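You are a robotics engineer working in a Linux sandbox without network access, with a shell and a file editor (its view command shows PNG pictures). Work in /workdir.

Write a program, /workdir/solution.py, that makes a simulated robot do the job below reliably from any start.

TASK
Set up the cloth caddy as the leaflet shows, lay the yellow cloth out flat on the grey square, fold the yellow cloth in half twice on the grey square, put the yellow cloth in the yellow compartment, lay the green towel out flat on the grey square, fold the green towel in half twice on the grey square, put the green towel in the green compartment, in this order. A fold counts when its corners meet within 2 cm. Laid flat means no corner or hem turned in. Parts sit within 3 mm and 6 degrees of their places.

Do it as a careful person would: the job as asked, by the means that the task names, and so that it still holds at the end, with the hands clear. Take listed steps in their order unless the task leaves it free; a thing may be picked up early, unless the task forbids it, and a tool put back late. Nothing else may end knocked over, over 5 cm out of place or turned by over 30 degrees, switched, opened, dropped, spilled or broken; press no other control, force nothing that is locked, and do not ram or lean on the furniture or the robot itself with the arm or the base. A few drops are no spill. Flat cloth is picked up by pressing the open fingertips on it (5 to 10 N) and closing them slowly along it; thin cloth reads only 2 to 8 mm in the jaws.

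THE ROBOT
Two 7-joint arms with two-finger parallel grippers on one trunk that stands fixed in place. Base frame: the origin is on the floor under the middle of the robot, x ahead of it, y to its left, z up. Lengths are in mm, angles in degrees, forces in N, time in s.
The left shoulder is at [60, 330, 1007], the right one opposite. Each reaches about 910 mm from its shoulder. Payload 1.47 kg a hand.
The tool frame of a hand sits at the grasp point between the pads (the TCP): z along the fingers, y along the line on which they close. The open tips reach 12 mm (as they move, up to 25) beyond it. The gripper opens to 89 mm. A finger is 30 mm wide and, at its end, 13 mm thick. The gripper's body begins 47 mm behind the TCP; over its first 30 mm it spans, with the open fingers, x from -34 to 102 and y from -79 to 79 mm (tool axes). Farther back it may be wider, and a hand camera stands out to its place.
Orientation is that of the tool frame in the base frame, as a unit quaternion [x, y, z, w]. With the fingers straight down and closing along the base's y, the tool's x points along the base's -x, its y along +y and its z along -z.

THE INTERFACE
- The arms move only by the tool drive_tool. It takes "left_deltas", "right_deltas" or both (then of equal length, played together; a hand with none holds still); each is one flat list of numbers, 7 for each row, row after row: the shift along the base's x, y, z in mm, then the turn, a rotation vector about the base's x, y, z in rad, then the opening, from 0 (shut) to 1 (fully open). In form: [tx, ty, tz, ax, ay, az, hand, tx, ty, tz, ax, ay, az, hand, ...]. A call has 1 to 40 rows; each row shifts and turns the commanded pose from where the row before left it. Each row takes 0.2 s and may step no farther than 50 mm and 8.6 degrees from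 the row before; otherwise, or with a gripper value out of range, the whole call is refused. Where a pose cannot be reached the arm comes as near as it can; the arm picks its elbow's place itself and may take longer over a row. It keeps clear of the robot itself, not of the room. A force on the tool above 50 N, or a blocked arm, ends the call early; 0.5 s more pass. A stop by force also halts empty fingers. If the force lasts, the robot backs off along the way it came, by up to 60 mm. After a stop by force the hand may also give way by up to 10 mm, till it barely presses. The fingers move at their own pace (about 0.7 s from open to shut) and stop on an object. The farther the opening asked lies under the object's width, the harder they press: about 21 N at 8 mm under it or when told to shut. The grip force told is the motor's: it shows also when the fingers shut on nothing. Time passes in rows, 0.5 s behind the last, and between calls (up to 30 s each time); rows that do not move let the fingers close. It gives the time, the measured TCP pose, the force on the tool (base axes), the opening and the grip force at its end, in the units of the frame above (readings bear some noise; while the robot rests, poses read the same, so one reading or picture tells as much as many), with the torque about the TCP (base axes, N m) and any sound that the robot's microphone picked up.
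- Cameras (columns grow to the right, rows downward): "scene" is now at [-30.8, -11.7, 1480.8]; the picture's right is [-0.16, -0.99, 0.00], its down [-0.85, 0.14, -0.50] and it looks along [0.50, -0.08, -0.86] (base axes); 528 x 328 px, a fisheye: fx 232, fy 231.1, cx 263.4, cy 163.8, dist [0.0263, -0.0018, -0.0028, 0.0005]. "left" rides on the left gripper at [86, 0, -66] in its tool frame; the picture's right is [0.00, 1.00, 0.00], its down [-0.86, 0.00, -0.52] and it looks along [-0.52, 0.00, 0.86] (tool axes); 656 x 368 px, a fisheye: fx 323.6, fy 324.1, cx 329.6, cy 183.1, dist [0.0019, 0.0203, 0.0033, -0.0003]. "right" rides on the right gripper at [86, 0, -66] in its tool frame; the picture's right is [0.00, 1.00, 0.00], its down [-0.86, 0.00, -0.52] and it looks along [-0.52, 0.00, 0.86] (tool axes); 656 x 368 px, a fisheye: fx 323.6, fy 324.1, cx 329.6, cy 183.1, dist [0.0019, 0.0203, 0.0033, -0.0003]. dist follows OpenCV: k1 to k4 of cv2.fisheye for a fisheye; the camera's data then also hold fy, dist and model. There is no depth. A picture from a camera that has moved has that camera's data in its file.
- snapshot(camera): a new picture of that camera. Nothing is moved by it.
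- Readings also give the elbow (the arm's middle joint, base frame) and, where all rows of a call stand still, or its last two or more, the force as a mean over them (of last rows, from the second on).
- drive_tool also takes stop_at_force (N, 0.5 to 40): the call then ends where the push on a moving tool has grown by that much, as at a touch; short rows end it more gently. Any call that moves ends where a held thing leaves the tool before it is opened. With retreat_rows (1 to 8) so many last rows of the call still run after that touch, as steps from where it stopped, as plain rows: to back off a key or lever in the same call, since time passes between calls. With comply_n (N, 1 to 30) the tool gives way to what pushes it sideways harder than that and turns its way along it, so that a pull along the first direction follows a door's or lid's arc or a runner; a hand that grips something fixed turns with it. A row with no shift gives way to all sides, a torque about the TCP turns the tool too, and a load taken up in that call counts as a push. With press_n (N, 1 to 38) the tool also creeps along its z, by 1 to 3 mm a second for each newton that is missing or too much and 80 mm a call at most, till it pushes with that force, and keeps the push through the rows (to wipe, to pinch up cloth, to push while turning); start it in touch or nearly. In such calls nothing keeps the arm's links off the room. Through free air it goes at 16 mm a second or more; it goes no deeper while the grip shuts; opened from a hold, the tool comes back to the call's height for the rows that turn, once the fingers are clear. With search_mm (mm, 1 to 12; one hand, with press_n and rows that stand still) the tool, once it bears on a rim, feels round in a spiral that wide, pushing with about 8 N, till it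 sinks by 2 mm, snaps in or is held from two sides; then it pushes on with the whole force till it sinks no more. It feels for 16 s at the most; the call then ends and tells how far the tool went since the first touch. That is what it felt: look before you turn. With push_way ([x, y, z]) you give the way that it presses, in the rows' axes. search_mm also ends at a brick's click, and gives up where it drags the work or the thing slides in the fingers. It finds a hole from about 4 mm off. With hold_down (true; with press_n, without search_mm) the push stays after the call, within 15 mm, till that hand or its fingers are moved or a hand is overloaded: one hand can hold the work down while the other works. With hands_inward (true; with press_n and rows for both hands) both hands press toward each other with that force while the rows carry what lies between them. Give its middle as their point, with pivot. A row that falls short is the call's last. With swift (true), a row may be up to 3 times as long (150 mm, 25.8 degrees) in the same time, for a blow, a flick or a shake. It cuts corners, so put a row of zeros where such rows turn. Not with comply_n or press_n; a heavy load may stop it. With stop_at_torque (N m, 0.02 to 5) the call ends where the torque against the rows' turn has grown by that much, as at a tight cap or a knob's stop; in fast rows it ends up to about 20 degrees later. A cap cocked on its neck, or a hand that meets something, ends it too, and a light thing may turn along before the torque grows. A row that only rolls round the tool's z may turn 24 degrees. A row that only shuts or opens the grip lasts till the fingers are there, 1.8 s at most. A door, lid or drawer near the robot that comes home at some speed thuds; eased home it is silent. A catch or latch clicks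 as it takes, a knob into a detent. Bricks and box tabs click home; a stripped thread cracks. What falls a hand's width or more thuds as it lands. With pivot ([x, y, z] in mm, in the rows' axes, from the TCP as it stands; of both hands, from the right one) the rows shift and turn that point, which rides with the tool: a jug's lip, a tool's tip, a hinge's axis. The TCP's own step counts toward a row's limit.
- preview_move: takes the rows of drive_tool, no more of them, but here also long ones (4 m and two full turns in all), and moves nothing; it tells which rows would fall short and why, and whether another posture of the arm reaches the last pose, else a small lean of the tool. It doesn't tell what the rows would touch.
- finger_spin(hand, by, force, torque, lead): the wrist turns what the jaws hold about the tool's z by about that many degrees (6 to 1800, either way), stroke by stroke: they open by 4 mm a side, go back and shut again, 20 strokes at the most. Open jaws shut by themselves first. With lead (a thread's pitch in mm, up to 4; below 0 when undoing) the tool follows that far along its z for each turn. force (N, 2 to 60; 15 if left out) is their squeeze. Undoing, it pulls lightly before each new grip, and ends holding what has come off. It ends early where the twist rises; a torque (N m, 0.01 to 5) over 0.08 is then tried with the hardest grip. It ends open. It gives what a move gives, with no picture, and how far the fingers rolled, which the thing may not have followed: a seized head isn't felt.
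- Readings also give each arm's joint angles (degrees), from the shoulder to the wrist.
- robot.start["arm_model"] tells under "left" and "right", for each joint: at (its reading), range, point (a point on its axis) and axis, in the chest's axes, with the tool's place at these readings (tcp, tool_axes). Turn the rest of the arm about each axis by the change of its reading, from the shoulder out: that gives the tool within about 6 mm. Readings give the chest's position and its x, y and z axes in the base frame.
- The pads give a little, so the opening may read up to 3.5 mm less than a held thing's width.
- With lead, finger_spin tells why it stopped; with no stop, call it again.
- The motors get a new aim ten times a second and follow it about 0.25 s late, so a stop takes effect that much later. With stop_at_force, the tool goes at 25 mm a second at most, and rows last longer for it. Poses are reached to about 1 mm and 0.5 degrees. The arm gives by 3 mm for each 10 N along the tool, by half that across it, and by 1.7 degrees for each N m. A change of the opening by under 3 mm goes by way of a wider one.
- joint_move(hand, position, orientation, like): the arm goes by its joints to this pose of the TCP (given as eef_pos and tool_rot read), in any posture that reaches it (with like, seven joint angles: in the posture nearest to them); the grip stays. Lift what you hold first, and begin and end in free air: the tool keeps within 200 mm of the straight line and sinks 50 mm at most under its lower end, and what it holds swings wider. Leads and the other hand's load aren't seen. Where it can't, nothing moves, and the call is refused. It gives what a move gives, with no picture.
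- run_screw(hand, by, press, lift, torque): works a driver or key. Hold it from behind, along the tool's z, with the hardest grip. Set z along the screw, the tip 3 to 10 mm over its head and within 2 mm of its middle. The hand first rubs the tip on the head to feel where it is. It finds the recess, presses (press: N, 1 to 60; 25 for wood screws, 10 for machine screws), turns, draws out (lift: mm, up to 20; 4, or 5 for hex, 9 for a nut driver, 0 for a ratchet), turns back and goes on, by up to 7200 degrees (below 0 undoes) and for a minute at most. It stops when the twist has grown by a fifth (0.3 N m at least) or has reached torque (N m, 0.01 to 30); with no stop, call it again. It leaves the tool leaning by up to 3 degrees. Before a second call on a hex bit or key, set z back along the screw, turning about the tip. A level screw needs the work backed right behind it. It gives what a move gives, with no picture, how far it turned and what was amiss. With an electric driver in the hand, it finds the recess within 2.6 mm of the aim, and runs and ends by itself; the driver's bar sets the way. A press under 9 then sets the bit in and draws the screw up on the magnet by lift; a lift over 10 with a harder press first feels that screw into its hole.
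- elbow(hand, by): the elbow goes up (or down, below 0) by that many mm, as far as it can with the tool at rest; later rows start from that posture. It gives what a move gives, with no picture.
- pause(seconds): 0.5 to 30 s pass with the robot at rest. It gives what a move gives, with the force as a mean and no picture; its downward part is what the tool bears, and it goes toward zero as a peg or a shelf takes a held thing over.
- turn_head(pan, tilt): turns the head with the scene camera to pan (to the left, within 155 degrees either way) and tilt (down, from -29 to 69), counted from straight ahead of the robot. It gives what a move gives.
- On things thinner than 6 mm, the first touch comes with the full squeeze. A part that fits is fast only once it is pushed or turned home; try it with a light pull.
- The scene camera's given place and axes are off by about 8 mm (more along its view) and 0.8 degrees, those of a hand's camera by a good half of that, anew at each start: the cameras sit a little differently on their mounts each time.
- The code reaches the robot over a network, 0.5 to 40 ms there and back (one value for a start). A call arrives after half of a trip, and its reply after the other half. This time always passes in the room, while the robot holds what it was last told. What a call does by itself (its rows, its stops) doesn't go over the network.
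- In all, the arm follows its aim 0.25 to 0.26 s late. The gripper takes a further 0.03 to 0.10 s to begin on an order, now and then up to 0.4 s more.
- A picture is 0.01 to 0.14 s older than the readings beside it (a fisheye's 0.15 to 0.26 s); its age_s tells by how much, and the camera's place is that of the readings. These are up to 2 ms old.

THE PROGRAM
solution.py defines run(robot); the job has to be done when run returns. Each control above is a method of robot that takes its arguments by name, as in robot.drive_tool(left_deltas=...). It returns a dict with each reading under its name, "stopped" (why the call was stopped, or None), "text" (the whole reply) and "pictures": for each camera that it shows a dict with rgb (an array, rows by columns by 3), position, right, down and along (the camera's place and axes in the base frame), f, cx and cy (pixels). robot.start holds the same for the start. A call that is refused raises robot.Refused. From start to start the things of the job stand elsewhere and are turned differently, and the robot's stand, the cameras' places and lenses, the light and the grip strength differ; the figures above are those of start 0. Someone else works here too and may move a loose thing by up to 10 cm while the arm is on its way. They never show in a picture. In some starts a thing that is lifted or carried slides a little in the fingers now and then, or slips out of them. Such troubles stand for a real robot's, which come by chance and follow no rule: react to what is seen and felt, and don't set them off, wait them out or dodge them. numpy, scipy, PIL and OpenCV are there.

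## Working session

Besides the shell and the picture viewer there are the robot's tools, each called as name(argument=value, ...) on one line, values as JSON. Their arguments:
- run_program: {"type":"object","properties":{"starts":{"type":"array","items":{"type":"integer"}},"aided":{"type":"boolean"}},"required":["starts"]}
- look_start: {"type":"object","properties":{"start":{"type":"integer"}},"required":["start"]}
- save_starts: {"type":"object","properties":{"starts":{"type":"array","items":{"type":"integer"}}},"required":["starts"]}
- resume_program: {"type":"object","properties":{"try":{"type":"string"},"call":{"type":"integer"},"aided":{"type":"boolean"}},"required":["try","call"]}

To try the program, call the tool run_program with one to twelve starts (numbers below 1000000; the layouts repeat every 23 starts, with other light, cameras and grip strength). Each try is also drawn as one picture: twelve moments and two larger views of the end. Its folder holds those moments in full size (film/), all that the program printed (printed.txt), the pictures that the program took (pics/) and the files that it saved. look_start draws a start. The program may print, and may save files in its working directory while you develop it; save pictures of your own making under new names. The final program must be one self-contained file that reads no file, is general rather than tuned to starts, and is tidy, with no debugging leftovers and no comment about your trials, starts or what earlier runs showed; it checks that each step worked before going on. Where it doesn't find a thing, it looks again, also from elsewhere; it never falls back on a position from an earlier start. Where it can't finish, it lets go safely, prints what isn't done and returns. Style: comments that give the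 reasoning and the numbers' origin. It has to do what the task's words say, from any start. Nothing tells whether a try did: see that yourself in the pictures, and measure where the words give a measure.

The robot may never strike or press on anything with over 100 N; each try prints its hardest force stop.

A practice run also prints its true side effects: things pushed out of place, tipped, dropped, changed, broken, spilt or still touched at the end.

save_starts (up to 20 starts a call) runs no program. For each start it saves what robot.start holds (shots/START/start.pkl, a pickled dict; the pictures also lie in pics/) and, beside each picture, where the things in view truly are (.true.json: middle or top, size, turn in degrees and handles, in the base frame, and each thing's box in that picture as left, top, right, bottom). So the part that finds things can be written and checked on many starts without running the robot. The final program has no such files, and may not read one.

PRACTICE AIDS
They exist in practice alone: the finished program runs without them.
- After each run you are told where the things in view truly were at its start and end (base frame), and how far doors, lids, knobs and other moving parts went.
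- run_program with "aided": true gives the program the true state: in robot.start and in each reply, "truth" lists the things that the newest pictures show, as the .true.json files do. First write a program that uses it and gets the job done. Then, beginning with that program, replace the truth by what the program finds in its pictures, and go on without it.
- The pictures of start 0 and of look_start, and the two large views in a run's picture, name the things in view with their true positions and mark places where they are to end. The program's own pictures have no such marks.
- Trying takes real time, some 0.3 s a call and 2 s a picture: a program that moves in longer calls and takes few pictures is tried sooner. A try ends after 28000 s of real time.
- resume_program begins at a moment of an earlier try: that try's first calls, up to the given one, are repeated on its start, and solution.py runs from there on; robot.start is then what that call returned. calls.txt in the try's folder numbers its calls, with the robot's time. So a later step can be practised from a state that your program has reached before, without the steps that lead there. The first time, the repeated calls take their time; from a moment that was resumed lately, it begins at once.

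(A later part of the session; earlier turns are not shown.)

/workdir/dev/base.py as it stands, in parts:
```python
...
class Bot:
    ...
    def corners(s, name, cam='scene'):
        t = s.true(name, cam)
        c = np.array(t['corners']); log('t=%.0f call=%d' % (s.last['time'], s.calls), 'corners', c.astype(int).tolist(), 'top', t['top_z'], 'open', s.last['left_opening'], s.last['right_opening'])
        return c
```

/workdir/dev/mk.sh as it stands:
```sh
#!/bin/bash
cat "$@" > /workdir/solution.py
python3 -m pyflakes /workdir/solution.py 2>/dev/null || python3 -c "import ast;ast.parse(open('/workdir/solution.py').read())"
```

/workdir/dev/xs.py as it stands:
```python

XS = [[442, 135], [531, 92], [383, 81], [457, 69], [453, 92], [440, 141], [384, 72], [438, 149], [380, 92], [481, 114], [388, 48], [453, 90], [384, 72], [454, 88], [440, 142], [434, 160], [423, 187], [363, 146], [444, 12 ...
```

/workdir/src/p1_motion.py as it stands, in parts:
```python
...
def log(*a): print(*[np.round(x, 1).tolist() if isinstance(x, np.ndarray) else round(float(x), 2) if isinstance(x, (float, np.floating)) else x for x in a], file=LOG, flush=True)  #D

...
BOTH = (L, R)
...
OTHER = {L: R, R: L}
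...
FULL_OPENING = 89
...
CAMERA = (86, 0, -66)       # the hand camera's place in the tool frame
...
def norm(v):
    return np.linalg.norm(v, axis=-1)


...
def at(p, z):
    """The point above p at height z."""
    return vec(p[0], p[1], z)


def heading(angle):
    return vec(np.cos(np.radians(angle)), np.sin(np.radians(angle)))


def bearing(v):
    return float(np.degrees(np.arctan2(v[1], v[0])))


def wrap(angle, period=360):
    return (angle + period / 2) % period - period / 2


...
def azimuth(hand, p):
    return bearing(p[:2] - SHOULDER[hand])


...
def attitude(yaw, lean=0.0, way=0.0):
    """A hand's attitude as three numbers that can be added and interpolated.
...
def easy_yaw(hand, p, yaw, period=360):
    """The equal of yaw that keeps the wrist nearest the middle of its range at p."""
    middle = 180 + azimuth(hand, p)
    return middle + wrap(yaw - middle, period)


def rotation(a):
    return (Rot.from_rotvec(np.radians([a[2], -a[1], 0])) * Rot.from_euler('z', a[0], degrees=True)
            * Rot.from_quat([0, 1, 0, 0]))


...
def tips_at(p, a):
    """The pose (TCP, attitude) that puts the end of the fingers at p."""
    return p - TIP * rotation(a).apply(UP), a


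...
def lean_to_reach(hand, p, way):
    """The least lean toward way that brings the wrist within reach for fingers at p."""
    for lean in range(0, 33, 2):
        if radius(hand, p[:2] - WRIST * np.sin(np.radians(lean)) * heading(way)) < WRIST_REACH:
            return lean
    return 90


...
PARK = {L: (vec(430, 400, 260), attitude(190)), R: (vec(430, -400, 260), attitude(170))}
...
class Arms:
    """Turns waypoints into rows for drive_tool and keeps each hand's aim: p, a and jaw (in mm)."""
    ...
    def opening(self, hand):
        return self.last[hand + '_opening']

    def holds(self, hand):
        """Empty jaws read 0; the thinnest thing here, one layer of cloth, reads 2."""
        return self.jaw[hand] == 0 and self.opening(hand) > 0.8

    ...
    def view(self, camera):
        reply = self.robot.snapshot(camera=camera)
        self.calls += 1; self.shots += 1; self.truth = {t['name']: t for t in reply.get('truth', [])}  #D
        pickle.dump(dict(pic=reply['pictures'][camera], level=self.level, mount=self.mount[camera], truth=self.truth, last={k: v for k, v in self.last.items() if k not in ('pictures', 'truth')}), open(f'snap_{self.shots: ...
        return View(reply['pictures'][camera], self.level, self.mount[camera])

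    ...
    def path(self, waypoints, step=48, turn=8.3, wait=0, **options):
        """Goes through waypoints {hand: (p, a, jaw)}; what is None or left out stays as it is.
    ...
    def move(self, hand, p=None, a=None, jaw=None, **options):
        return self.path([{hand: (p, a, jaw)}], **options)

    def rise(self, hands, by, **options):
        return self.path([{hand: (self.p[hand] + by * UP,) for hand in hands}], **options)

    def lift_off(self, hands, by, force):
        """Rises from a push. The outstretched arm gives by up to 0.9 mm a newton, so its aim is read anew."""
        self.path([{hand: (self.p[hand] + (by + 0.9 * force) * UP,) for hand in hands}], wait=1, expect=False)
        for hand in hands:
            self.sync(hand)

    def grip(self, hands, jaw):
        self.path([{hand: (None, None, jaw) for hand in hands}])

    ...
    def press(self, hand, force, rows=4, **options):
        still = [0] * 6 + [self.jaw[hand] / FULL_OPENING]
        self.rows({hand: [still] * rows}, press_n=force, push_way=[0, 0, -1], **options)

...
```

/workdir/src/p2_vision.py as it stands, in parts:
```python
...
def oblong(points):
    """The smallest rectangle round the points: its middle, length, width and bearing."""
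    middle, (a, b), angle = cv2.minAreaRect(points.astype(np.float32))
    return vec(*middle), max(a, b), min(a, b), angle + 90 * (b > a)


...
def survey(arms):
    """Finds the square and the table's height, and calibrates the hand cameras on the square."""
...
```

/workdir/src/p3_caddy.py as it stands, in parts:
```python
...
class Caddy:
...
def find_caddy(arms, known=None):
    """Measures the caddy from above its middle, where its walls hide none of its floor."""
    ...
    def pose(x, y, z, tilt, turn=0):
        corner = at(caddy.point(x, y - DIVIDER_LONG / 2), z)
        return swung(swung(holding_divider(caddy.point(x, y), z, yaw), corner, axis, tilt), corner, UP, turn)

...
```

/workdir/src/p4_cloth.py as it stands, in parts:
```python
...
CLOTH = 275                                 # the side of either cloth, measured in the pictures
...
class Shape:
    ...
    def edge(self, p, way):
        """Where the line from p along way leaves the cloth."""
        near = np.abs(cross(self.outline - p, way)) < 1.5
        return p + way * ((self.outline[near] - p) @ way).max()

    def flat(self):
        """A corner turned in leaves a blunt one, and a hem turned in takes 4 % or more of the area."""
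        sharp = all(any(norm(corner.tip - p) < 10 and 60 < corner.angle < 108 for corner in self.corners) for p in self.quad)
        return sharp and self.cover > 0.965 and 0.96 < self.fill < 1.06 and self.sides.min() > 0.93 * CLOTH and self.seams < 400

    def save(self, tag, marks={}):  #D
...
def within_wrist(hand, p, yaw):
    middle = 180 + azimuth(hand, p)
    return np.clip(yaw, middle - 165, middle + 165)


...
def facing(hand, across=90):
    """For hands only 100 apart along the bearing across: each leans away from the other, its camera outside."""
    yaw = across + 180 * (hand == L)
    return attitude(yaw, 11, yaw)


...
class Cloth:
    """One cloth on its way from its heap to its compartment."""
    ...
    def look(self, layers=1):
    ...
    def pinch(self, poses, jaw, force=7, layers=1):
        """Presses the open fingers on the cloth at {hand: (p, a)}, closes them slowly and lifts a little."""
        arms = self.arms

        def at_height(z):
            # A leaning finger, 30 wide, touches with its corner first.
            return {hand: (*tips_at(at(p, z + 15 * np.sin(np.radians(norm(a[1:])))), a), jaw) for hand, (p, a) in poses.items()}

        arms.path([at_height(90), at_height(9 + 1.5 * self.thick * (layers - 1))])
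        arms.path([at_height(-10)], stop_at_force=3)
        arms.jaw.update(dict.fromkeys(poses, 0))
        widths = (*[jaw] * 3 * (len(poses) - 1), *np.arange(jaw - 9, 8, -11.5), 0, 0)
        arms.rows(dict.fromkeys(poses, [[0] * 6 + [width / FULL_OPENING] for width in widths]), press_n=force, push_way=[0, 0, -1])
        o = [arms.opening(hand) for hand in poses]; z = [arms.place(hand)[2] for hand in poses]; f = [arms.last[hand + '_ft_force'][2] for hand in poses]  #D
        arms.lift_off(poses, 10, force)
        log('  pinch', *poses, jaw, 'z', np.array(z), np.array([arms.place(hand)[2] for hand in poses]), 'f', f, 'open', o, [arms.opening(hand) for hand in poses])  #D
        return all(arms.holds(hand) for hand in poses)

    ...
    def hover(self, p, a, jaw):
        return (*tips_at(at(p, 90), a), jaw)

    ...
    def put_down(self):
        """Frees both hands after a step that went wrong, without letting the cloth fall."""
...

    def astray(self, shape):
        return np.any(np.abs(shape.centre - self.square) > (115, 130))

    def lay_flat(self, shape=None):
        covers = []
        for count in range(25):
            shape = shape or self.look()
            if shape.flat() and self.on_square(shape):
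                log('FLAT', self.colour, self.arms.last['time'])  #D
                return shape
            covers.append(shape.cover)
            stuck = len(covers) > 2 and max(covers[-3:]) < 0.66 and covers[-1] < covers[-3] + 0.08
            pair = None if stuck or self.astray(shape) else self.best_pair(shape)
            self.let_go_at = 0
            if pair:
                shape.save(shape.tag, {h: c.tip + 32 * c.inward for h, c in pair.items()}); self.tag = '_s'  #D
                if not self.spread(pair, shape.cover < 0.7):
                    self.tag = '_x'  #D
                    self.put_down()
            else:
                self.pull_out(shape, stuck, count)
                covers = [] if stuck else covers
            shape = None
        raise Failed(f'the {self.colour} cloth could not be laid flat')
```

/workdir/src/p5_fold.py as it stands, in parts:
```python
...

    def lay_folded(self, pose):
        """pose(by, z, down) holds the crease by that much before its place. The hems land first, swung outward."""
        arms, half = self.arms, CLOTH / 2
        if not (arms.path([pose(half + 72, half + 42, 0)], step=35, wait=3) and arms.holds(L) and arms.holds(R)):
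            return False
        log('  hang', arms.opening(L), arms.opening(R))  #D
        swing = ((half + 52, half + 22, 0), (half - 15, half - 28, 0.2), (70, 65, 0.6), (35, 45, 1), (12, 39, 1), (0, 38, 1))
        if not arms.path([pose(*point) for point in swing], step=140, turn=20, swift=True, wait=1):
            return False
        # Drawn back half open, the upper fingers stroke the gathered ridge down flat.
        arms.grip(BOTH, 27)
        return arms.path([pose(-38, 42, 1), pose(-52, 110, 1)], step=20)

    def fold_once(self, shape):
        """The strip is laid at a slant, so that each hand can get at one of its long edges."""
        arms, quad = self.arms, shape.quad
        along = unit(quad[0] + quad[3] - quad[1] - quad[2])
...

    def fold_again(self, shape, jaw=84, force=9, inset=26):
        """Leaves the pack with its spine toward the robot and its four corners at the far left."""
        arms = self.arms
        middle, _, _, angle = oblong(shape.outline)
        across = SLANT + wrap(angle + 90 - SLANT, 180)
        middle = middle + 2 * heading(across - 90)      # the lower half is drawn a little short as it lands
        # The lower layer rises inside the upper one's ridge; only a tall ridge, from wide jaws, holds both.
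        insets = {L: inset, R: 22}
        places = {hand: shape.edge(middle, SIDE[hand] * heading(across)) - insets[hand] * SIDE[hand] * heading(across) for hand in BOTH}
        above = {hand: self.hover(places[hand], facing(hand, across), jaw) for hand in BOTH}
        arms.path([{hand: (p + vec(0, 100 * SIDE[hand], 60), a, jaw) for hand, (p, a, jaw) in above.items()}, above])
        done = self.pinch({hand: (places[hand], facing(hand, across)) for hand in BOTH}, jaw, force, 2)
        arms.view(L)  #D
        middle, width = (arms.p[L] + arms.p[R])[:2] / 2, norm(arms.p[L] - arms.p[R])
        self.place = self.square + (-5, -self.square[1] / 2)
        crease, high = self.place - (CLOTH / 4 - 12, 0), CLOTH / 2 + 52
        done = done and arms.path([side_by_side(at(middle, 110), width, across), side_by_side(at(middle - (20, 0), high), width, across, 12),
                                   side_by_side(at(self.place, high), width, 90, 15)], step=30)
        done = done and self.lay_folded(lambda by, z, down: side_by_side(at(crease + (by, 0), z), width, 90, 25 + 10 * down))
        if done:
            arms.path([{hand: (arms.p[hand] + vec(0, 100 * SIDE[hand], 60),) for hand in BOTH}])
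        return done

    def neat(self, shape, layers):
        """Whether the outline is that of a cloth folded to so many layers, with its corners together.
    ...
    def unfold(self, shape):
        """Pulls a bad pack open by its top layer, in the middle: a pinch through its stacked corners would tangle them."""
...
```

View /workdir/dev/t.png

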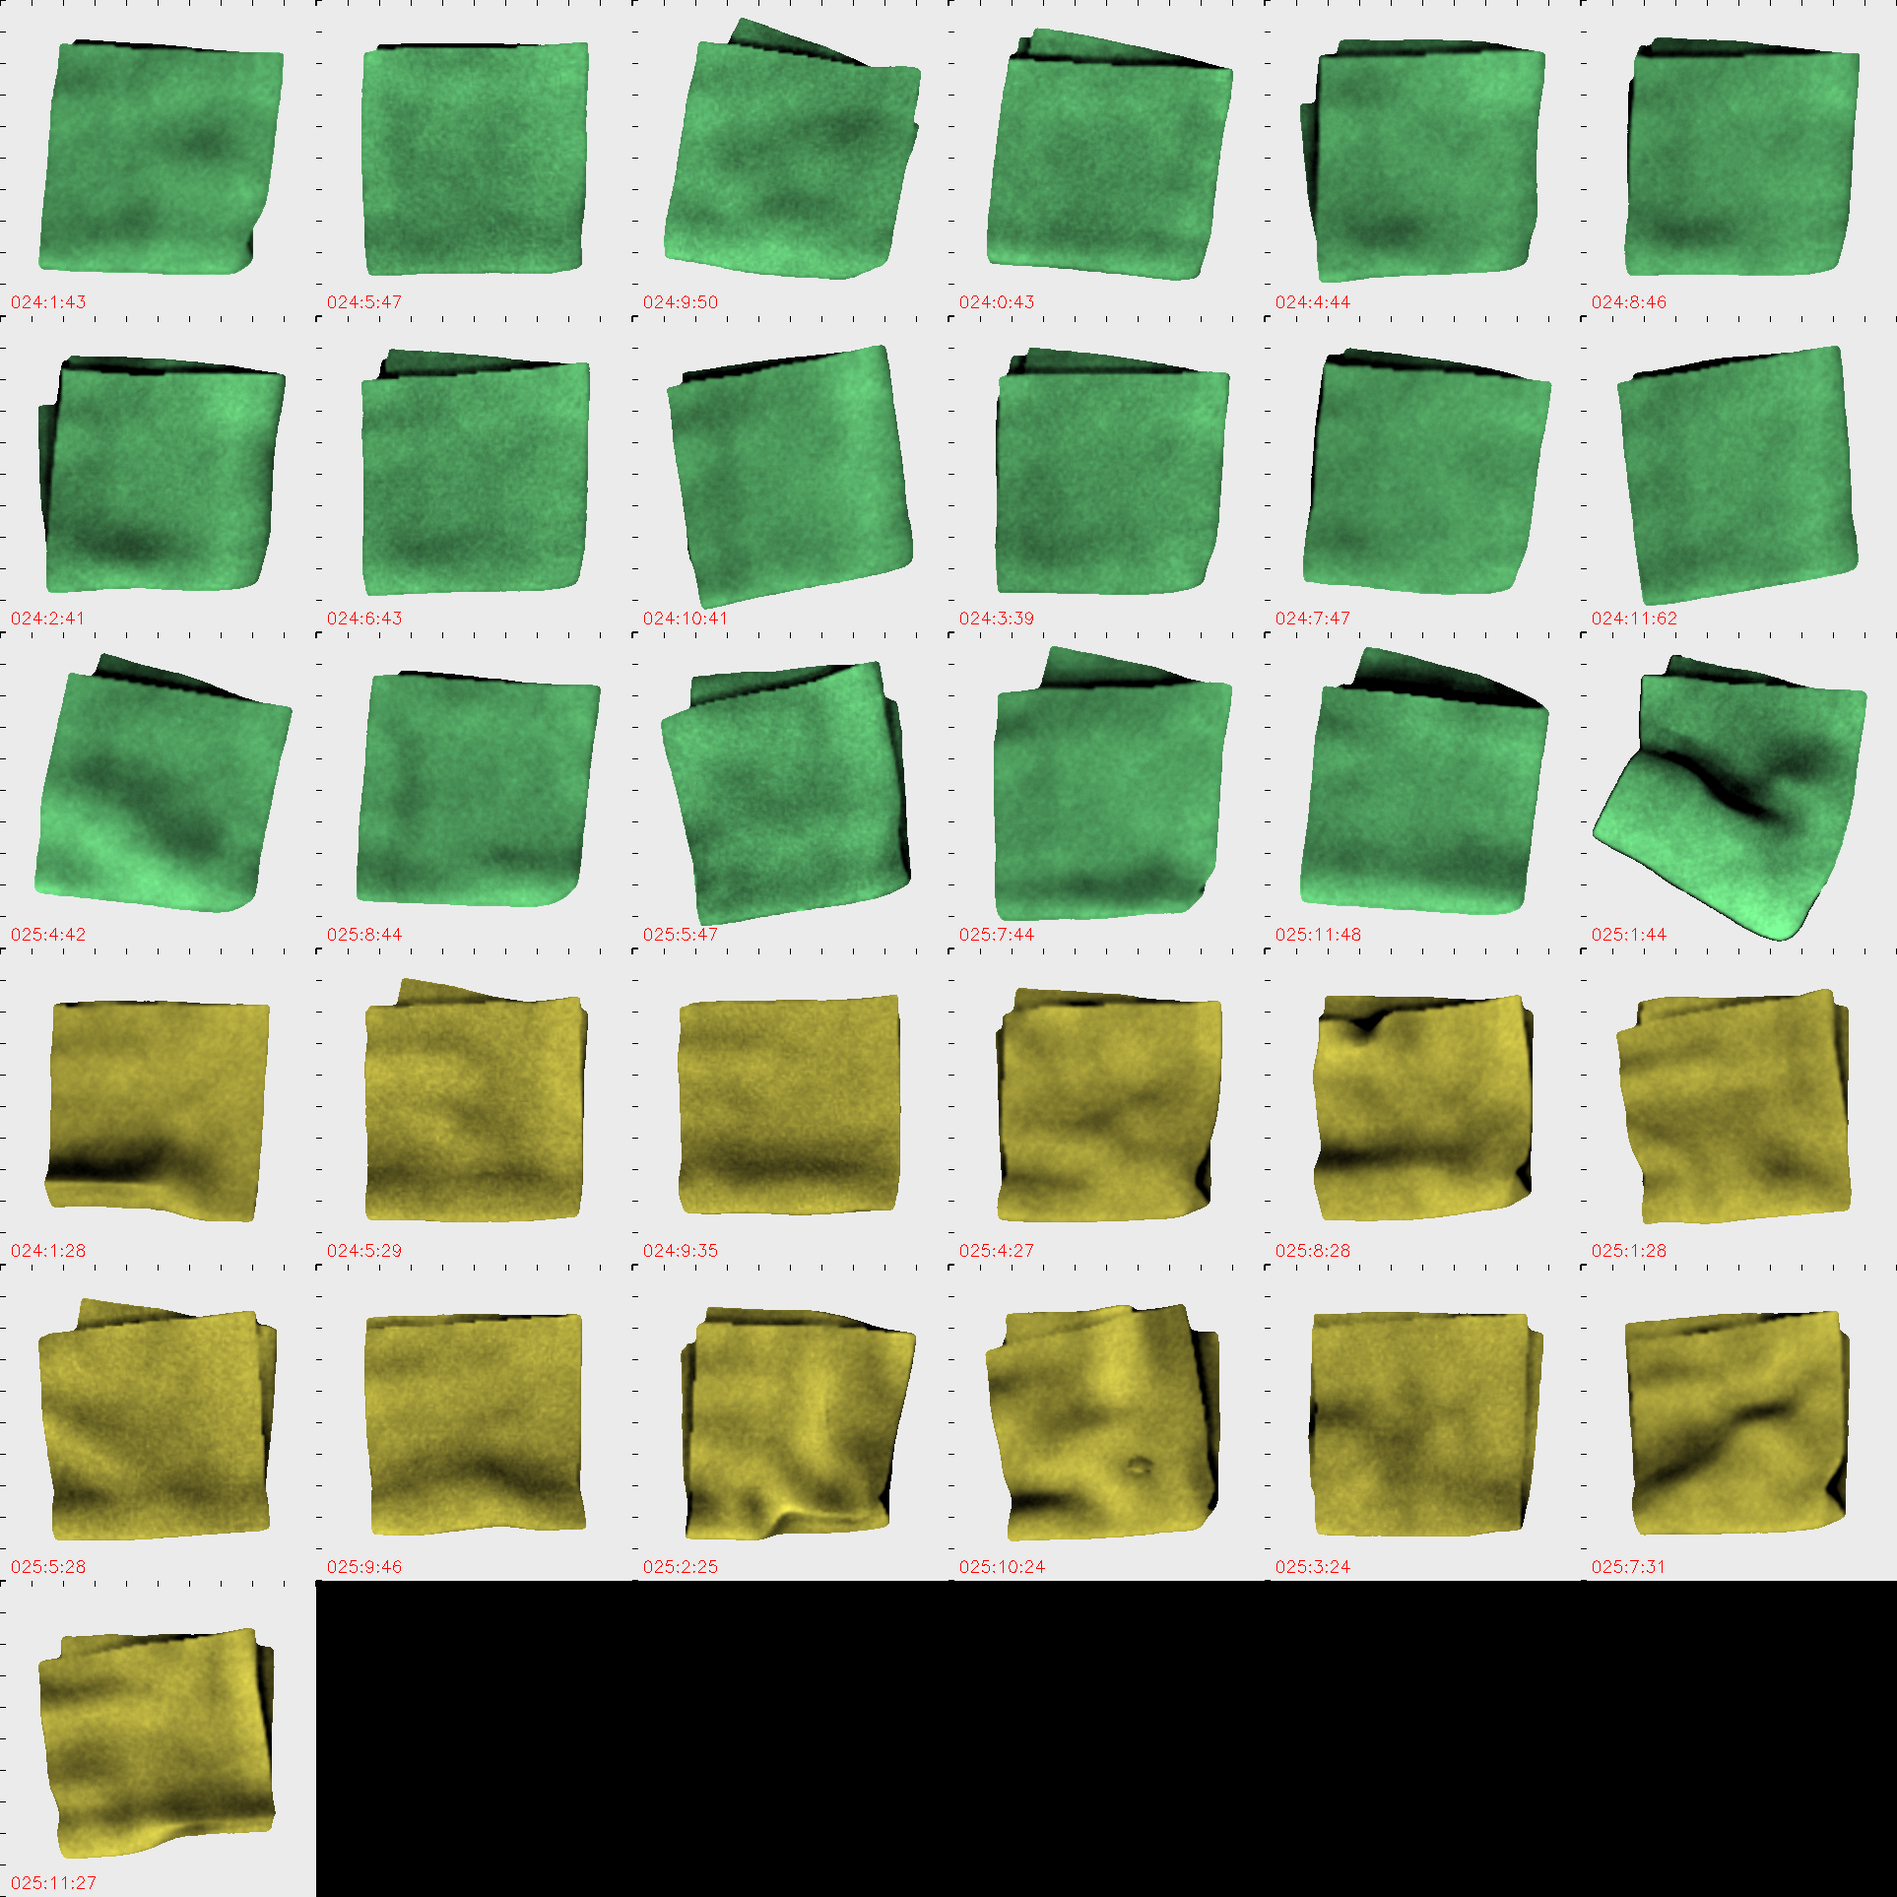

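```bash
cd /workdir/src; python3 - <<'E'
s=open('p5_fold.py').read()
s=s.replace('''        if not arms.path([pose(*point) for point in swing], step=140, turn=20, swift=True, wait=1):
            return False
        # Drawn back half open, the upper fingers stroke the gathered ridge down flat.
        arms.grip(BOTH, 27)
        return arms.path([pose(-38, 42, 1), pose(-52, 110, 1)], step=20)
''','''        if not arms.path([pose(*point) for point in swing], step=140, turn=20, swift=True, wait=1):
            return False
        if stroke:
            # Drawn back half open, the upper fingers stroke the gathered ridge down flat.
            arms.grip(BOTH, 27)
            return arms.path([pose(-38, 42, 1), pose(-52, 110, 1)], step=20)
        arms.path([{hand: (p, a, 44) for hand, (p, a) in pose(0, 43, 1).items()}], wait=2)
        return arms.path([pose(-42, 110, 1)], step=20)
''').replace("def lay_folded(self, pose):","def lay_folded(self, pose, stroke=True):")
s=s.replace("def fold_again(self, shape, jaw=84, force=9, inset=26):","def fold_again(self, shape, jaw=78, force=9, inset=26, skew=4, stroke=False):")
s=s.replace("""        above = {hand: self.hover(places[hand], facing(hand, across), jaw) for hand in BOTH}
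""","""        places[L] = places[L] - skew * heading(across - 90)
        above = {hand: self.hover(places[hand], facing(hand, across), jaw) for hand in BOTH}
""")
s=s.replace("width, 90, 25 + 10 * down))","width, 90, 25 + 10 * down), stroke)")
s=s.replace("        arms.view(L)  #D\n","")
open('p5_fold.py','w').write(s)

s=open('p4_cloth.py').read()
s=s.replace('''    def flat(self):
        """A corner turned in leaves a blunt one, and a hem turned in takes 4 % or more of the area."""
        sharp = all(any(norm(corner.tip - p) < 10 and 60 < corner.angle < 108 for corner in self.corners) for p in self.quad)
        return sharp and self.cover > 0.965 and 0.96 < self.fill < 1.06 and self.sides.min() > 0.93 * CLOTH and self.seams < 400
''','''    def blunt(self):
        """The outermost points that are no true corners."""
        return [p for p in self.quad if not any(norm(corner.tip - p) < 10 and 60 < corner.angle < 108 for corner in self.corners)]

    def flat(self):
        """A corner turned in leaves a blunt one, and a hem turned in takes 4 % or more of the area."""
        return not self.blunt() and self.cover > 0.965 and 0.96 < self.fill < 1.06 and self.sides.min() > 0.93 * CLOTH and self.seams < 400
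''')
s=s.replace('''    def astray(self, shape):''','''    def draw_out(self, shape, corner, count=0):
        """A small corner can knot itself under. Drawn through lightly shut jaws, it is rolled out again."""
        arms, jaw = self.arms, 52
        out = heading(shape.turn + 45 + 90 * round(wrap(bearing(corner - shape.centre) - shape.turn - 45) / 90))
        tip, hand = shape.edge(oblong(shape.outline)[0], out), L if out[1] > 0 else R
        other, p, held = OTHER[hand], tip - (jaw / 2 - 4) * out, tip - 160 * out
        a = attitude(easy_yaw(hand, p, bearing(out) + 90, 180))
        side = azimuth(hand, p) + wrap(a[0] - azimuth(hand, p), 180)
        a = attitude(a[0], min(lean_to_reach(hand, p, side), 32), side)
        yaw = easy_yaw(other, held, bearing(out))
        holding = attitude(within_wrist(other, held, yaw), 12, yaw)

        def closeup(tag):  #D
            b = attitude(within_wrist(hand, tip, easy_yaw(hand, tip, bearing(-out))), 12, bearing(-out))  #D
            arms.path([{other: PARK[other], hand: (at(tip + 70 * out, 200) - rotation(b).apply(CAMERA), b, FULL_OPENING)}, {hand: (at(tip + 70 * out, 105) - rotation(b).apply(CAMERA), b)}], wait=3)  #D
            cv2.imwrite(f'peek{arms.shots:03d}{tag}.png', arms.view(hand).rgb[..., ::-1]); arms.rise([hand], 100)  #D
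        closeup('knot')  #D
        arms.path([{hand: self.hover(p, a, jaw), other: self.hover(held, holding, 0)}])
        low = 15 * np.sin(np.radians(norm(a[1:])))
        arms.path([{hand: tips_at(at(p, low + 12), a), other: tips_at(at(held, 14), holding)}])
        arms.move(hand, *tips_at(at(p, -8), a), stop_at_force=3)
        arms.press(hand, 7, 3)
        sunk = arms.p[hand][2] - tips_at(at(p, 0), a)[0][2]
        shut = (1.0, 0.5, 1.5, 0)[count % 4]
        arms.path([{hand: (*tips_at(at(p - (jaw - w) / 2 * out, sunk), a), w)} for w in np.linspace(jaw, shut, 6)[1:]], wait=2, press_n=7, push_way=[0, 0, -1])
        o = arms.opening(hand), arms.last[hand + '_finger_force']  #D
        arms.lift_off([hand], 6, 7)
        cv2.imwrite(f'peek{arms.shots:03d}inknot.png', arms.view(hand).rgb[..., ::-1])  #D
        arms.move(other, *tips_at(at(held, -8), holding), stop_at_force=3)
        arms.press(other, 20, 4, hold_down=True)
        for _ in range(4):
            arms.move(hand, arms.p[hand] + at(10 * out, 14), step=6, stop_at_force=22)
            log('   draw', arms.opening(hand), arms.last[hand + '_finger_force'], arms.last[hand + '_ft_force'], arms.last[other + '_ft_force'])  #D
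        log('  drew out', hand, shut, o)  #D
        arms.grip([hand], 30)
        arms.lift_off(BOTH, 100, 20)
        closeup('unknot')  #D

    def astray(self, shape):''')
s=s.replace('''            covers.append(shape.cover)
''','''            if self.arms.last['time'] > 800: break  #D
            covers.append(shape.cover)
            # A corner that is still under after a good spread will not fall out by itself.
            if len(covers) > 1 and min(covers[-2:]) > 0.94 and len(shape.blunt()) == 1 and shape.seams < 400 and not self.astray(shape):
                self.tag = '_k'  #D
                self.draw_out(shape, shape.blunt()[0], count)
                covers, shape = [0], None
                continue
''')
open('p4_cloth.py','w').write(s)
E
cat > m_cloth.py <<'E'


FOLDS = [dict(skew=4), dict(skew=7), dict(skew=4, stroke=True), dict(skew=7, jaw=84)]


def run(robot):
    arms = Arms(robot); k = int(np.argmin(norm(np.array(XS[:12]) + 0.5 - robot.start['left_eef_pos'][:2])))
    square = survey(arms); caddy = find_caddy(arms)
    cloth = Cloth(arms, 'yellow', square, caddy)
    for n in range(4):
        try: shape = cloth.lay_flat()
        except Failed: return
        if not cloth.fold_once(shape): log('fold1 failed'); cloth.put_down(); return
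        cloth.tag = 'fold1'; shape = cloth.look(2); fold = FOLDS[(k + n) % 4]; log('VARIANT', fold, cloth.neat(shape, 2))
        if not cloth.fold_again(shape, **fold): log('fold2 failed'); cloth.put_down(); return
        cloth.tag = 'fold2'; shape = cloth.look(4); log('STOWED', cloth.neat(shape, 4))
        if arms.last['time'] > 480: return
        cloth.tag = '_u'
        if k % 3 == 0: cloth.unfold(shape)
E
../dev/mk.sh p1_motion.py p2_vision.py p3_caddy.py p4_cloth.py p5_fold.py ../dev/xs.py m_cloth.py; cd ..; grep -B12 -A3 'STOP 177' runs/025_start2/log.txt | cut -c1-200; sed -n 170,180p runs/025_start2/calls.txt
```

```text
  laid 6.3
  stowed [-66.1, -66.0] [67.1, 72.0]
STOWED True
look 031 t 278.1 cover 0.39 centre [804.3, 252.8] sides [190.1, 76.9, 236.4, 174.8] fill 1.17 seams 4783 oblong [231.9, 194.0, 49.2]
  pinch left 54.0 z [28.6] [38.1] f [6.5] open [6.3] [6.2]
look 033_d t 300.9 cover 0.59 centre [621.8, -19.9] sides [272.6, 248.9, 218.5, 166.5] fill 1.1 seams 546 oblong [274.2, 274.0, 104.9]
  pinch left 54.0 z [28.4] [38.7] f [7.5] open [4.7] [4.7]
  pinch right 54.0 z [28.2] [38.7] f [7.4] open [4.6] [4.3]
  low 174.27
  way 1 stretched 172.6 4.7 4.3
look 036_s t 338.4 cover 1.0 centre [606.2, -53.9] sides [271.9, 270.9, 272.0, 266.9] fill 1.04 seams 0 oblong [279.8, 279.0, 90.0]
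FLAT green 338.4
   STOP 177 stopped in row 7 (left hand): the force on the tool passed its limit at 50 N (the readings are from after the stop); the commanded pose is now the measured one
  pinch left right 54 z [29.1, 29.8] [44.6, 45.7] f [3.1, 1.3] open [33.3, 9.5] [33.3, 4.2]
  hang 10.3 4.2
   untwist right [-44.1, -17.9, 74.1, 116.4, 2.8, 43.8, 31.8] [-2.2, -5.2, 37.7, 116.9, -19.2, 44.8, 47.4]
170 333.8 s drive_tool
171 335.3 s drive_tool
172 338.4 s drive_tool
173 338.4 s snapshot
174 342.1 s drive_tool
175 343.4 s drive_tool
176 344.6 s drive_tool
177 347.8 s drive_tool
178 348.7 s drive_tool
179 350.3 s drive_tool
180 351.4 s drive_tool
```

```bash
cd /workdir/src; python3 - <<'E'
s=open('p4_cloth.py').read()
s=s.replace("""press_n=force, push_way=[0, 0, -1])
        o = [""","""press_n=force, push_way=[0, 0, -1])
        stopped = arms.last['stopped']
        o = [""")
s=s.replace("return all(arms.holds(hand) for hand in poses)","return not stopped and all(arms.holds(hand) for hand in poses)")
open('p4_cloth.py','w').write(s)
E
../dev/mk.sh p1_motion.py p2_vision.py p3_caddy.py p4_cloth.py p5_fold.py ../dev/xs.py m_cloth.py
```

```text
(no output)
```

run_program(starts=[0,1,2,3,4,5,6,7,8,9,10,11], aided=true)

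```text
start 0: the program ran to its end; ended at 808 s after 408 calls; force stops 0; side effects: none; picture: runs/026_start0/film.png
truly, at the start (base frame, mm): divider middle [739.0, -521.0, 770.0], turned -7.0 degrees; yellow marker peg middle [590.0, -596.0, 761.0], turned 106.0 degrees; green marker peg middle [582.0, -530.0, 761.0], turned 14.0 degrees; yellow cloth middle [539.0, 218.0, 762.0]; grey square top [605.0, -5.0, 740.0], turned -90.0 degrees; yellow compartment top [526.0, -300.0, 744.0], turned -90.0 degrees; green towel middle [786.0, 354.0, 759.0]; green compartment top [714.0, -300.0, 744.0], turned -90.0 degrees; marker holder middle [525.0, -480.0, 749.0], turned -90.0 degrees
truly, at the end (base frame, mm): divider middle [739.0, -521.0, 770.0], turned -7.0 degrees; yellow marker peg middle [590.0, -596.0, 761.0], turned 106.0 degrees; green marker peg middle [582.0, -530.0, 761.0], turned 14.0 degrees; yellow cloth middle [499.0, 17.0, 747.0]; grey square top [605.0, -5.0, 740.0], turned -90.0 degrees; yellow compartment top [525.0, -303.0, 744.0], turned -89.0 degrees; green towel middle [786.0, 354.0, 759.0]; green compartment top [713.0, -301.0, 744.0], turned -89.0 degrees; marker holder middle [525.0, -480.0, 749.0], turned -90.0 degrees; cloth caddy middle [619.0, -315.0, 762.0], turned -89.0 degrees; slotted rest middle [739.0, -521.0, 748.0], turned -7.0 degrees

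start 1: the program ran to its end; ended at 716 s after 333 calls; force stops 0; side effects: none; picture: runs/026_start1/film.png
truly, at the start (base frame, mm): divider middle [724.0, -602.0, 770.0], turned -1.0 degrees; yellow marker peg middle [625.0, -657.0, 761.0], turned -112.0 degrees; green marker peg middle [431.0, -628.0, 761.0], turned -150.0 degrees; yellow cloth middle [537.0, 207.0, 757.0]; grey square top [605.0, -105.0, 740.0], turned -90.0 degrees; yellow compartment top [526.0, -400.0, 744.0], turned -90.0 degrees; green towel middle [773.0, 208.0, 758.0]; green compartment top [714.0, -400.0, 744.0], turned -90.0 degrees; marker holder middle [525.0, -580.0, 749.0], turned -90.0 degrees
truly, at the end (base frame, mm): divider middle [724.0, -602.0, 770.0], turned -1.0 degrees; yellow marker peg middle [625.0, -657.0, 761.0], turned -112.0 degrees; green marker peg middle [431.0, -628.0, 761.0], turned -150.0 degrees; yellow cloth middle [592.0, -52.0, 746.0]; grey square top [605.0, -105.0, 740.0], turned -90.0 degrees; yellow compartment top [526.0, -400.0, 744.0], turned -90.0 degrees; green towel middle [773.0, 208.0, 758.0]; green compartment top [714.0, -400.0, 744.0], turned -90.0 degrees; cloth caddy middle [620.0, -413.0, 762.0], turned -90.0 degrees; leaflet middle [941.0, -176.0, 873.0], turned -91.0 degrees

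start 2: the program ran to its end; ended at 513 s after 270 calls; force stops 0; side effects: none; picture: runs/026_start2/film.png
truly, at the start (base frame, mm): divider middle [714.0, -561.0, 770.0], turned 34.0 degrees; yellow marker peg middle [417.0, -567.0, 761.0], turned -145.0 degrees; green marker peg middle [548.0, -619.0, 751.0], turned -39.0 degrees; yellow cloth middle [536.0, 214.0, 755.0]; grey square top [605.0, -55.0, 740.0], turned -90.0 degrees; yellow compartment top [526.0, -350.0, 744.0], turned -90.0 degrees; green towel middle [789.0, 264.0, 757.0]; green compartment top [714.0, -350.0, 744.0], turned -90.0 degrees; cloth caddy middle [620.0, -363.0, 762.0], turned -90.0 degrees
truly, at the end (base frame, mm): divider middle [714.0, -561.0, 770.0], turned 34.0 degrees; yellow marker peg middle [417.0, -567.0, 761.0], turned -145.0 degrees; green marker peg middle [548.0, -619.0, 751.0], turned -39.0 degrees; yellow cloth middle [599.0, -32.0, 748.0]; grey square top [605.0, -55.0, 740.0], turned -90.0 degrees; yellow compartment top [526.0, -350.0, 744.0], turned -90.0 degrees; green towel middle [789.0, 264.0, 757.0]; green compartment top [714.0, -350.0, 744.0], turned -90.0 degrees; cloth caddy middle [620.0, -363.0, 762.0], turned -90.0 degrees

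start 3: the program ran to its end; ended at 818 s after 429 calls; force stops 0; side effects: none; picture: runs/026_start3/film.png
truly, at the start (base frame, mm): divider middle [739.0, -569.0, 770.0], turned -24.0 degrees; yellow marker peg middle [510.0, -583.0, 761.0], turned -26.0 degrees; green marker peg middle [438.0, -555.0, 761.0], turned 67.0 degrees; yellow cloth middle [514.0, 287.0, 757.0]; grey square top [605.0, -55.0, 740.0], turned -90.0 degrees; yellow compartment top [526.0, -350.0, 744.0], turned -90.0 degrees; green towel middle [769.0, 258.0, 758.0]; green compartment top [714.0, -350.0, 744.0], turned -90.0 degrees; marker holder middle [525.0, -530.0, 749.0], turned -90.0 degrees
truly, at the end (base frame, mm): divider middle [739.0, -569.0, 770.0], turned -24.0 degrees; yellow marker peg middle [510.0, -583.0, 761.0], turned -26.0 degrees; green marker peg middle [438.0, -555.0, 761.0], turned 67.0 degrees; yellow cloth middle [586.0, -60.0, 743.0]; grey square top [605.0, -55.0, 740.0], turned -90.0 degrees; yellow compartment top [526.0, -350.0, 744.0], turned -90.0 degrees; green towel middle [768.0, 259.0, 758.0]; green compartment top [714.0, -350.0, 744.0], turned -90.0 degrees; cloth caddy middle [620.0, -363.0, 762.0], turned -90.0 degrees

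start 4: the program ran to its end; ended at 804 s after 424 calls; force stops 0; side effects: none; picture: runs/026_start4/film.png
truly, at the start (base frame, mm): divider middle [729.0, -552.0, 770.0], turned -1.0 degrees; yellow marker peg middle [555.0, -589.0, 761.0], turned -112.0 degrees; green marker peg middle [453.0, -551.0, 761.0], turned 149.0 degrees; yellow cloth middle [547.0, 284.0, 758.0]; grey square top [605.0, -55.0, 740.0], turned -90.0 degrees; yellow compartment top [526.0, -350.0, 744.0], turned -90.0 degrees; green towel middle [781.0, 273.0, 759.0]; green compartment top [714.0, -350.0, 744.0], turned -90.0 degrees; marker holder middle [525.0, -530.0, 749.0], turned -90.0 degrees
truly, at the end (base frame, mm): divider middle [729.0, -552.0, 770.0], turned -1.0 degrees; yellow marker peg middle [555.0, -589.0, 761.0], turned -112.0 degrees; green marker peg middle [453.0, -551.0, 761.0], turned 149.0 degrees; yellow cloth middle [556.0, -55.0, 742.0]; grey square top [605.0, -55.0, 740.0], turned -90.0 degrees; yellow compartment top [526.0, -350.0, 744.0], turned -90.0 degrees; green towel middle [781.0, 273.0, 759.0]; green compartment top [714.0, -350.0, 744.0], turned -90.0 degrees; cloth caddy middle [620.0, -363.0, 762.0], turned -90.0 degrees

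start 5: the program ran to its end; ended at 617 s after 322 calls; force stops 0; side effects: none; picture: runs/026_start5/film.png
truly, at the start (base frame, mm): divider middle [776.0, -426.0, 770.0], turned -3.0 degrees; yellow marker peg middle [614.0, -488.0, 751.0], turned -170.0 degrees; green marker peg middle [729.0, -565.0, 761.0], turned 67.0 degrees; yellow cloth middle [552.0, 352.0, 759.0]; grey square top [605.0, 45.0, 740.0], turned -90.0 degrees; yellow compartment top [526.0, -250.0, 744.0], turned -90.0 degrees; green towel middle [785.0, 368.0, 760.0]; green compartment top [714.0, -250.0, 744.0], turned -90.0 degrees; marker holder middle [575.0, -426.0, 749.0], turned -75.0 degrees
truly, at the end (base frame, mm): divider middle [776.0, -426.0, 770.0], turned -3.0 degrees; yellow marker peg middle [614.0, -488.0, 751.0], turned -170.0 degrees; green marker peg middle [729.0, -565.0, 761.0], turned 67.0 degrees; yellow cloth middle [593.0, 23.0, 745.0]; grey square top [605.0, 45.0, 740.0], turned -90.0 degrees; yellow compartment top [524.0, -258.0, 744.0], turned -89.0 degrees; green towel middle [785.0, 368.0, 760.0]; green compartment top [711.0, -254.0, 744.0], turned -89.0 degrees; marker holder middle [575.0, -426.0, 749.0], turned -75.0 degrees; cloth caddy middle [618.0, -269.0, 762.0], turned -89.0 degrees; leaflet middle [930.0, -32.0, 873.0], turned -88.0 degrees; slotted rest middle [776.0, -426.0, 748.0], turned -3.0 degrees

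start 6: the program ran to its end; ended at 610 s after 317 calls; force stops 0; side effects: none; picture: runs/026_start6/film.png
truly, at the start (base frame, mm): divider middle [684.0, -604.0, 770.0], turned 28.0 degrees; yellow marker peg middle [536.0, -552.0, 751.0], turned 172.0 degrees; green marker peg middle [498.0, -684.0, 761.0], turned 165.0 degrees; yellow cloth middle [538.0, 152.0, 756.0]; grey square top [605.0, -105.0, 740.0], turned -90.0 degrees; yellow compartment top [526.0, -400.0, 744.0], turned -90.0 degrees; green towel middle [792.0, 206.0, 758.0]; green compartment top [714.0, -400.0, 744.0], turned -90.0 degrees; marker holder middle [502.0, -590.0, 749.0], turned -103.0 degrees
truly, at the end (base frame, mm): divider middle [684.0, -604.0, 770.0], turned 28.0 degrees; yellow marker peg middle [536.0, -552.0, 751.0], turned 172.0 degrees; green marker peg middle [498.0, -684.0, 761.0], turned 165.0 degrees; yellow cloth middle [595.0, -52.0, 745.0]; grey square top [605.0, -105.0, 740.0], turned -90.0 degrees; yellow compartment top [526.0, -400.0, 744.0], turned -90.0 degrees; green towel middle [792.0, 206.0, 758.0]; green compartment top [714.0, -400.0, 744.0], turned -90.0 degrees; cloth caddy middle [620.0, -413.0, 762.0], turned -90.0 degrees

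start 7: the program ran to its end; ended at 812 s after 425 calls; force stops 0; side effects: none; picture: runs/026_start7/film.png
truly, at the start (base frame, mm): divider middle [679.0, -523.0, 770.0], turned -1.0 degrees; yellow marker peg middle [655.0, -598.0, 761.0], turned -159.0 degrees; green marker peg middle [485.0, -611.0, 751.0], turned 4.0 degrees; yellow cloth middle [553.0, 172.0, 758.0]; grey square top [605.0, -55.0, 740.0], turned -90.0 degrees; yellow compartment top [526.0, -350.0, 744.0], turned -90.0 degrees; green towel middle [770.0, 283.0, 758.0]; green compartment top [714.0, -350.0, 744.0], turned -90.0 degrees; cloth caddy middle [620.0, -363.0, 762.0], turned -90.0 degrees; marker holder middle [480.0, -546.0, 749.0], turned -86.0 degrees
truly, at the end (base frame, mm): divider middle [679.0, -523.0, 770.0], turned -1.0 degrees; yellow marker peg middle [655.0, -598.0, 761.0], turned -159.0 degrees; green marker peg middle [485.0, -611.0, 751.0], turned 4.0 degrees; yellow cloth middle [588.0, -59.0, 743.0]; grey square top [605.0, -55.0, 740.0], turned -90.0 degrees; yellow compartment top [526.0, -350.0, 744.0], turned -90.0 degrees; green towel middle [769.0, 285.0, 757.0]; green compartment top [714.0, -350.0, 744.0], turned -90.0 degrees; cloth caddy middle [620.0, -363.0, 762.0], turned -90.0 degrees

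start 8: the program ran to its end; ended at 616 s after 309 calls; force stops 0; side effects: none; picture: runs/026_start8/film.png
truly, at the start (base frame, mm): divider middle [676.0, -542.0, 770.0], turned -35.0 degrees; yellow marker peg middle [492.0, -607.0, 761.0], turned 112.0 degrees; green marker peg middle [433.0, -541.0, 761.0], turned -164.0 degrees; yellow cloth middle [534.0, 263.0, 756.0]; grey square top [605.0, -55.0, 740.0], turned -90.0 degrees; yellow compartment top [526.0, -350.0, 744.0], turned -90.0 degrees; green towel middle [775.0, 284.0, 759.0]; green compartment top [714.0, -350.0, 744.0], turned -90.0 degrees; cloth caddy middle [620.0, -363.0, 762.0], turned -90.0 degrees
truly, at the end (base frame, mm): divider middle [676.0, -542.0, 770.0], turned -35.0 degrees; yellow marker peg middle [492.0, -607.0, 761.0], turned 112.0 degrees; green marker peg middle [433.0, -541.0, 761.0], turned -164.0 degrees; yellow cloth middle [602.0, -23.0, 748.0]; grey square top [605.0, -55.0, 740.0], turned -90.0 degrees; yellow compartment top [526.0, -350.0, 744.0], turned -90.0 degrees; green towel middle [775.0, 284.0, 759.0]; green compartment top [714.0, -350.0, 744.0], turned -90.0 degrees; cloth caddy middle [620.0, -363.0, 762.0], turned -90.0 degrees; leaflet middle [935.0, -159.0, 873.0], turned -91.0 degrees

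start 9: the program ran to its end; ended at 673 s after 342 calls; force stops 0; side effects: none; picture: runs/026_start9/film.png
truly, at the start (base frame, mm): divider middle [689.0, -580.0, 770.0], turned -16.0 degrees; yellow marker peg middle [627.0, -502.0, 761.0], turned 3.0 degrees; green marker peg middle [596.0, -656.0, 761.0], turned 7.0 degrees; yellow cloth middle [510.0, 189.0, 757.0]; grey square top [605.0, -55.0, 740.0], turned -90.0 degrees; yellow compartment top [526.0, -350.0, 744.0], turned -90.0 degrees; green towel middle [804.0, 281.0, 759.0]; green compartment top [714.0, -350.0, 744.0], turned -90.0 degrees; cloth caddy middle [620.0, -363.0, 762.0], turned -90.0 degrees
truly, at the end (base frame, mm): divider middle [689.0, -580.0, 770.0], turned -16.0 degrees; yellow marker peg middle [627.0, -502.0, 761.0], turned 3.0 degrees; green marker peg middle [596.0, -656.0, 761.0], turned 7.0 degrees; yellow cloth middle [599.0, -24.0, 746.0]; grey square top [605.0, -55.0, 740.0], turned -90.0 degrees; yellow compartment top [526.0, -351.0, 744.0], turned -90.0 degrees; green towel middle [804.0, 281.0, 759.0]; green compartment top [714.0, -350.0, 744.0], turned -90.0 degrees; cloth caddy middle [620.0, -364.0, 762.0], turned -90.0 degrees; leaflet middle [929.0, -129.0, 873.0], turned -88.0 degrees

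start 10: the program ran to its end; ended at 814 s after 421 calls; force stops 2, the hardest at 53 N; side effects: none; picture: runs/026_start10/film.png
truly, at the start (base frame, mm): divider middle [727.0, -517.0, 770.0], turned 10.0 degrees; yellow marker peg middle [438.0, -609.0, 761.0], turned 63.0 degrees; green marker peg middle [572.0, -627.0, 761.0], turned 49.0 degrees; yellow cloth middle [558.0, 264.0, 755.0]; grey square top [605.0, -55.0, 740.0], turned -90.0 degrees; yellow compartment top [526.0, -350.0, 744.0], turned -90.0 degrees; green towel middle [789.0, 248.0, 757.0]; green compartment top [714.0, -350.0, 744.0], turned -90.0 degrees; marker holder middle [525.0, -530.0, 749.0], turned -90.0 degrees
truly, at the end (base frame, mm): divider middle [727.0, -517.0, 770.0], turned 10.0 degrees; yellow marker peg middle [438.0, -609.0, 761.0], turned 63.0 degrees; green marker peg middle [572.0, -627.0, 761.0], turned 49.0 degrees; yellow cloth middle [585.0, -59.0, 742.0]; grey square top [605.0, -55.0, 740.0], turned -90.0 degrees; yellow compartment top [526.0, -350.0, 744.0], turned -90.0 degrees; green towel middle [792.0, 252.0, 758.0]; green compartment top [714.0, -350.0, 744.0], turned -90.0 degrees; cloth caddy middle [620.0, -363.0, 762.0], turned -90.0 degrees

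start 11: the program ran to its end; ended at 830 s after 421 calls; force stops 0; side effects: none; picture: runs/026_start11/film.png
truly, at the start (base frame, mm): divider middle [693.0, -579.0, 770.0], turned 14.0 degrees; yellow marker peg middle [484.0, -670.0, 761.0], turned -122.0 degrees; green marker peg middle [580.0, -684.0, 761.0], turned -147.0 degrees; yellow cloth middle [537.0, 225.0, 757.0]; grey square top [605.0, -105.0, 740.0], turned -90.0 degrees; yellow compartment top [526.0, -400.0, 744.0], turned -90.0 degrees; green towel middle [754.0, 216.0, 758.0]; green compartment top [714.0, -400.0, 744.0], turned -90.0 degrees; cloth caddy middle [620.0, -413.0, 762.0], turned -90.0 degrees; marker holder middle [525.0, -580.0, 749.0], turned -90.0 degrees; slotted rest middle [693.0, -579.0, 748.0], turned 14.0 degrees; leaflet middle [937.0, -185.0, 873.0], turned -86.0 degrees
truly, at the end (base frame, mm): divider middle [693.0, -579.0, 770.0], turned 14.0 degrees; yellow marker peg middle [484.0, -670.0, 761.0], turned -122.0 degrees; green marker peg middle [580.0, -684.0, 761.0], turned -147.0 degrees; yellow cloth middle [597.0, -50.0, 745.0]; grey square top [605.0, -105.0, 740.0], turned -90.0 degrees; yellow compartment top [526.0, -400.0, 744.0], turned -90.0 degrees; green towel middle [754.0, 216.0, 758.0]; green compartment top [714.0, -400.0, 744.0], turned -90.0 degrees; cloth caddy middle [620.0, -413.0, 762.0], turned -90.0 degrees; leaflet middle [937.0, -185.0, 873.0], turned -86.0 degrees
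```

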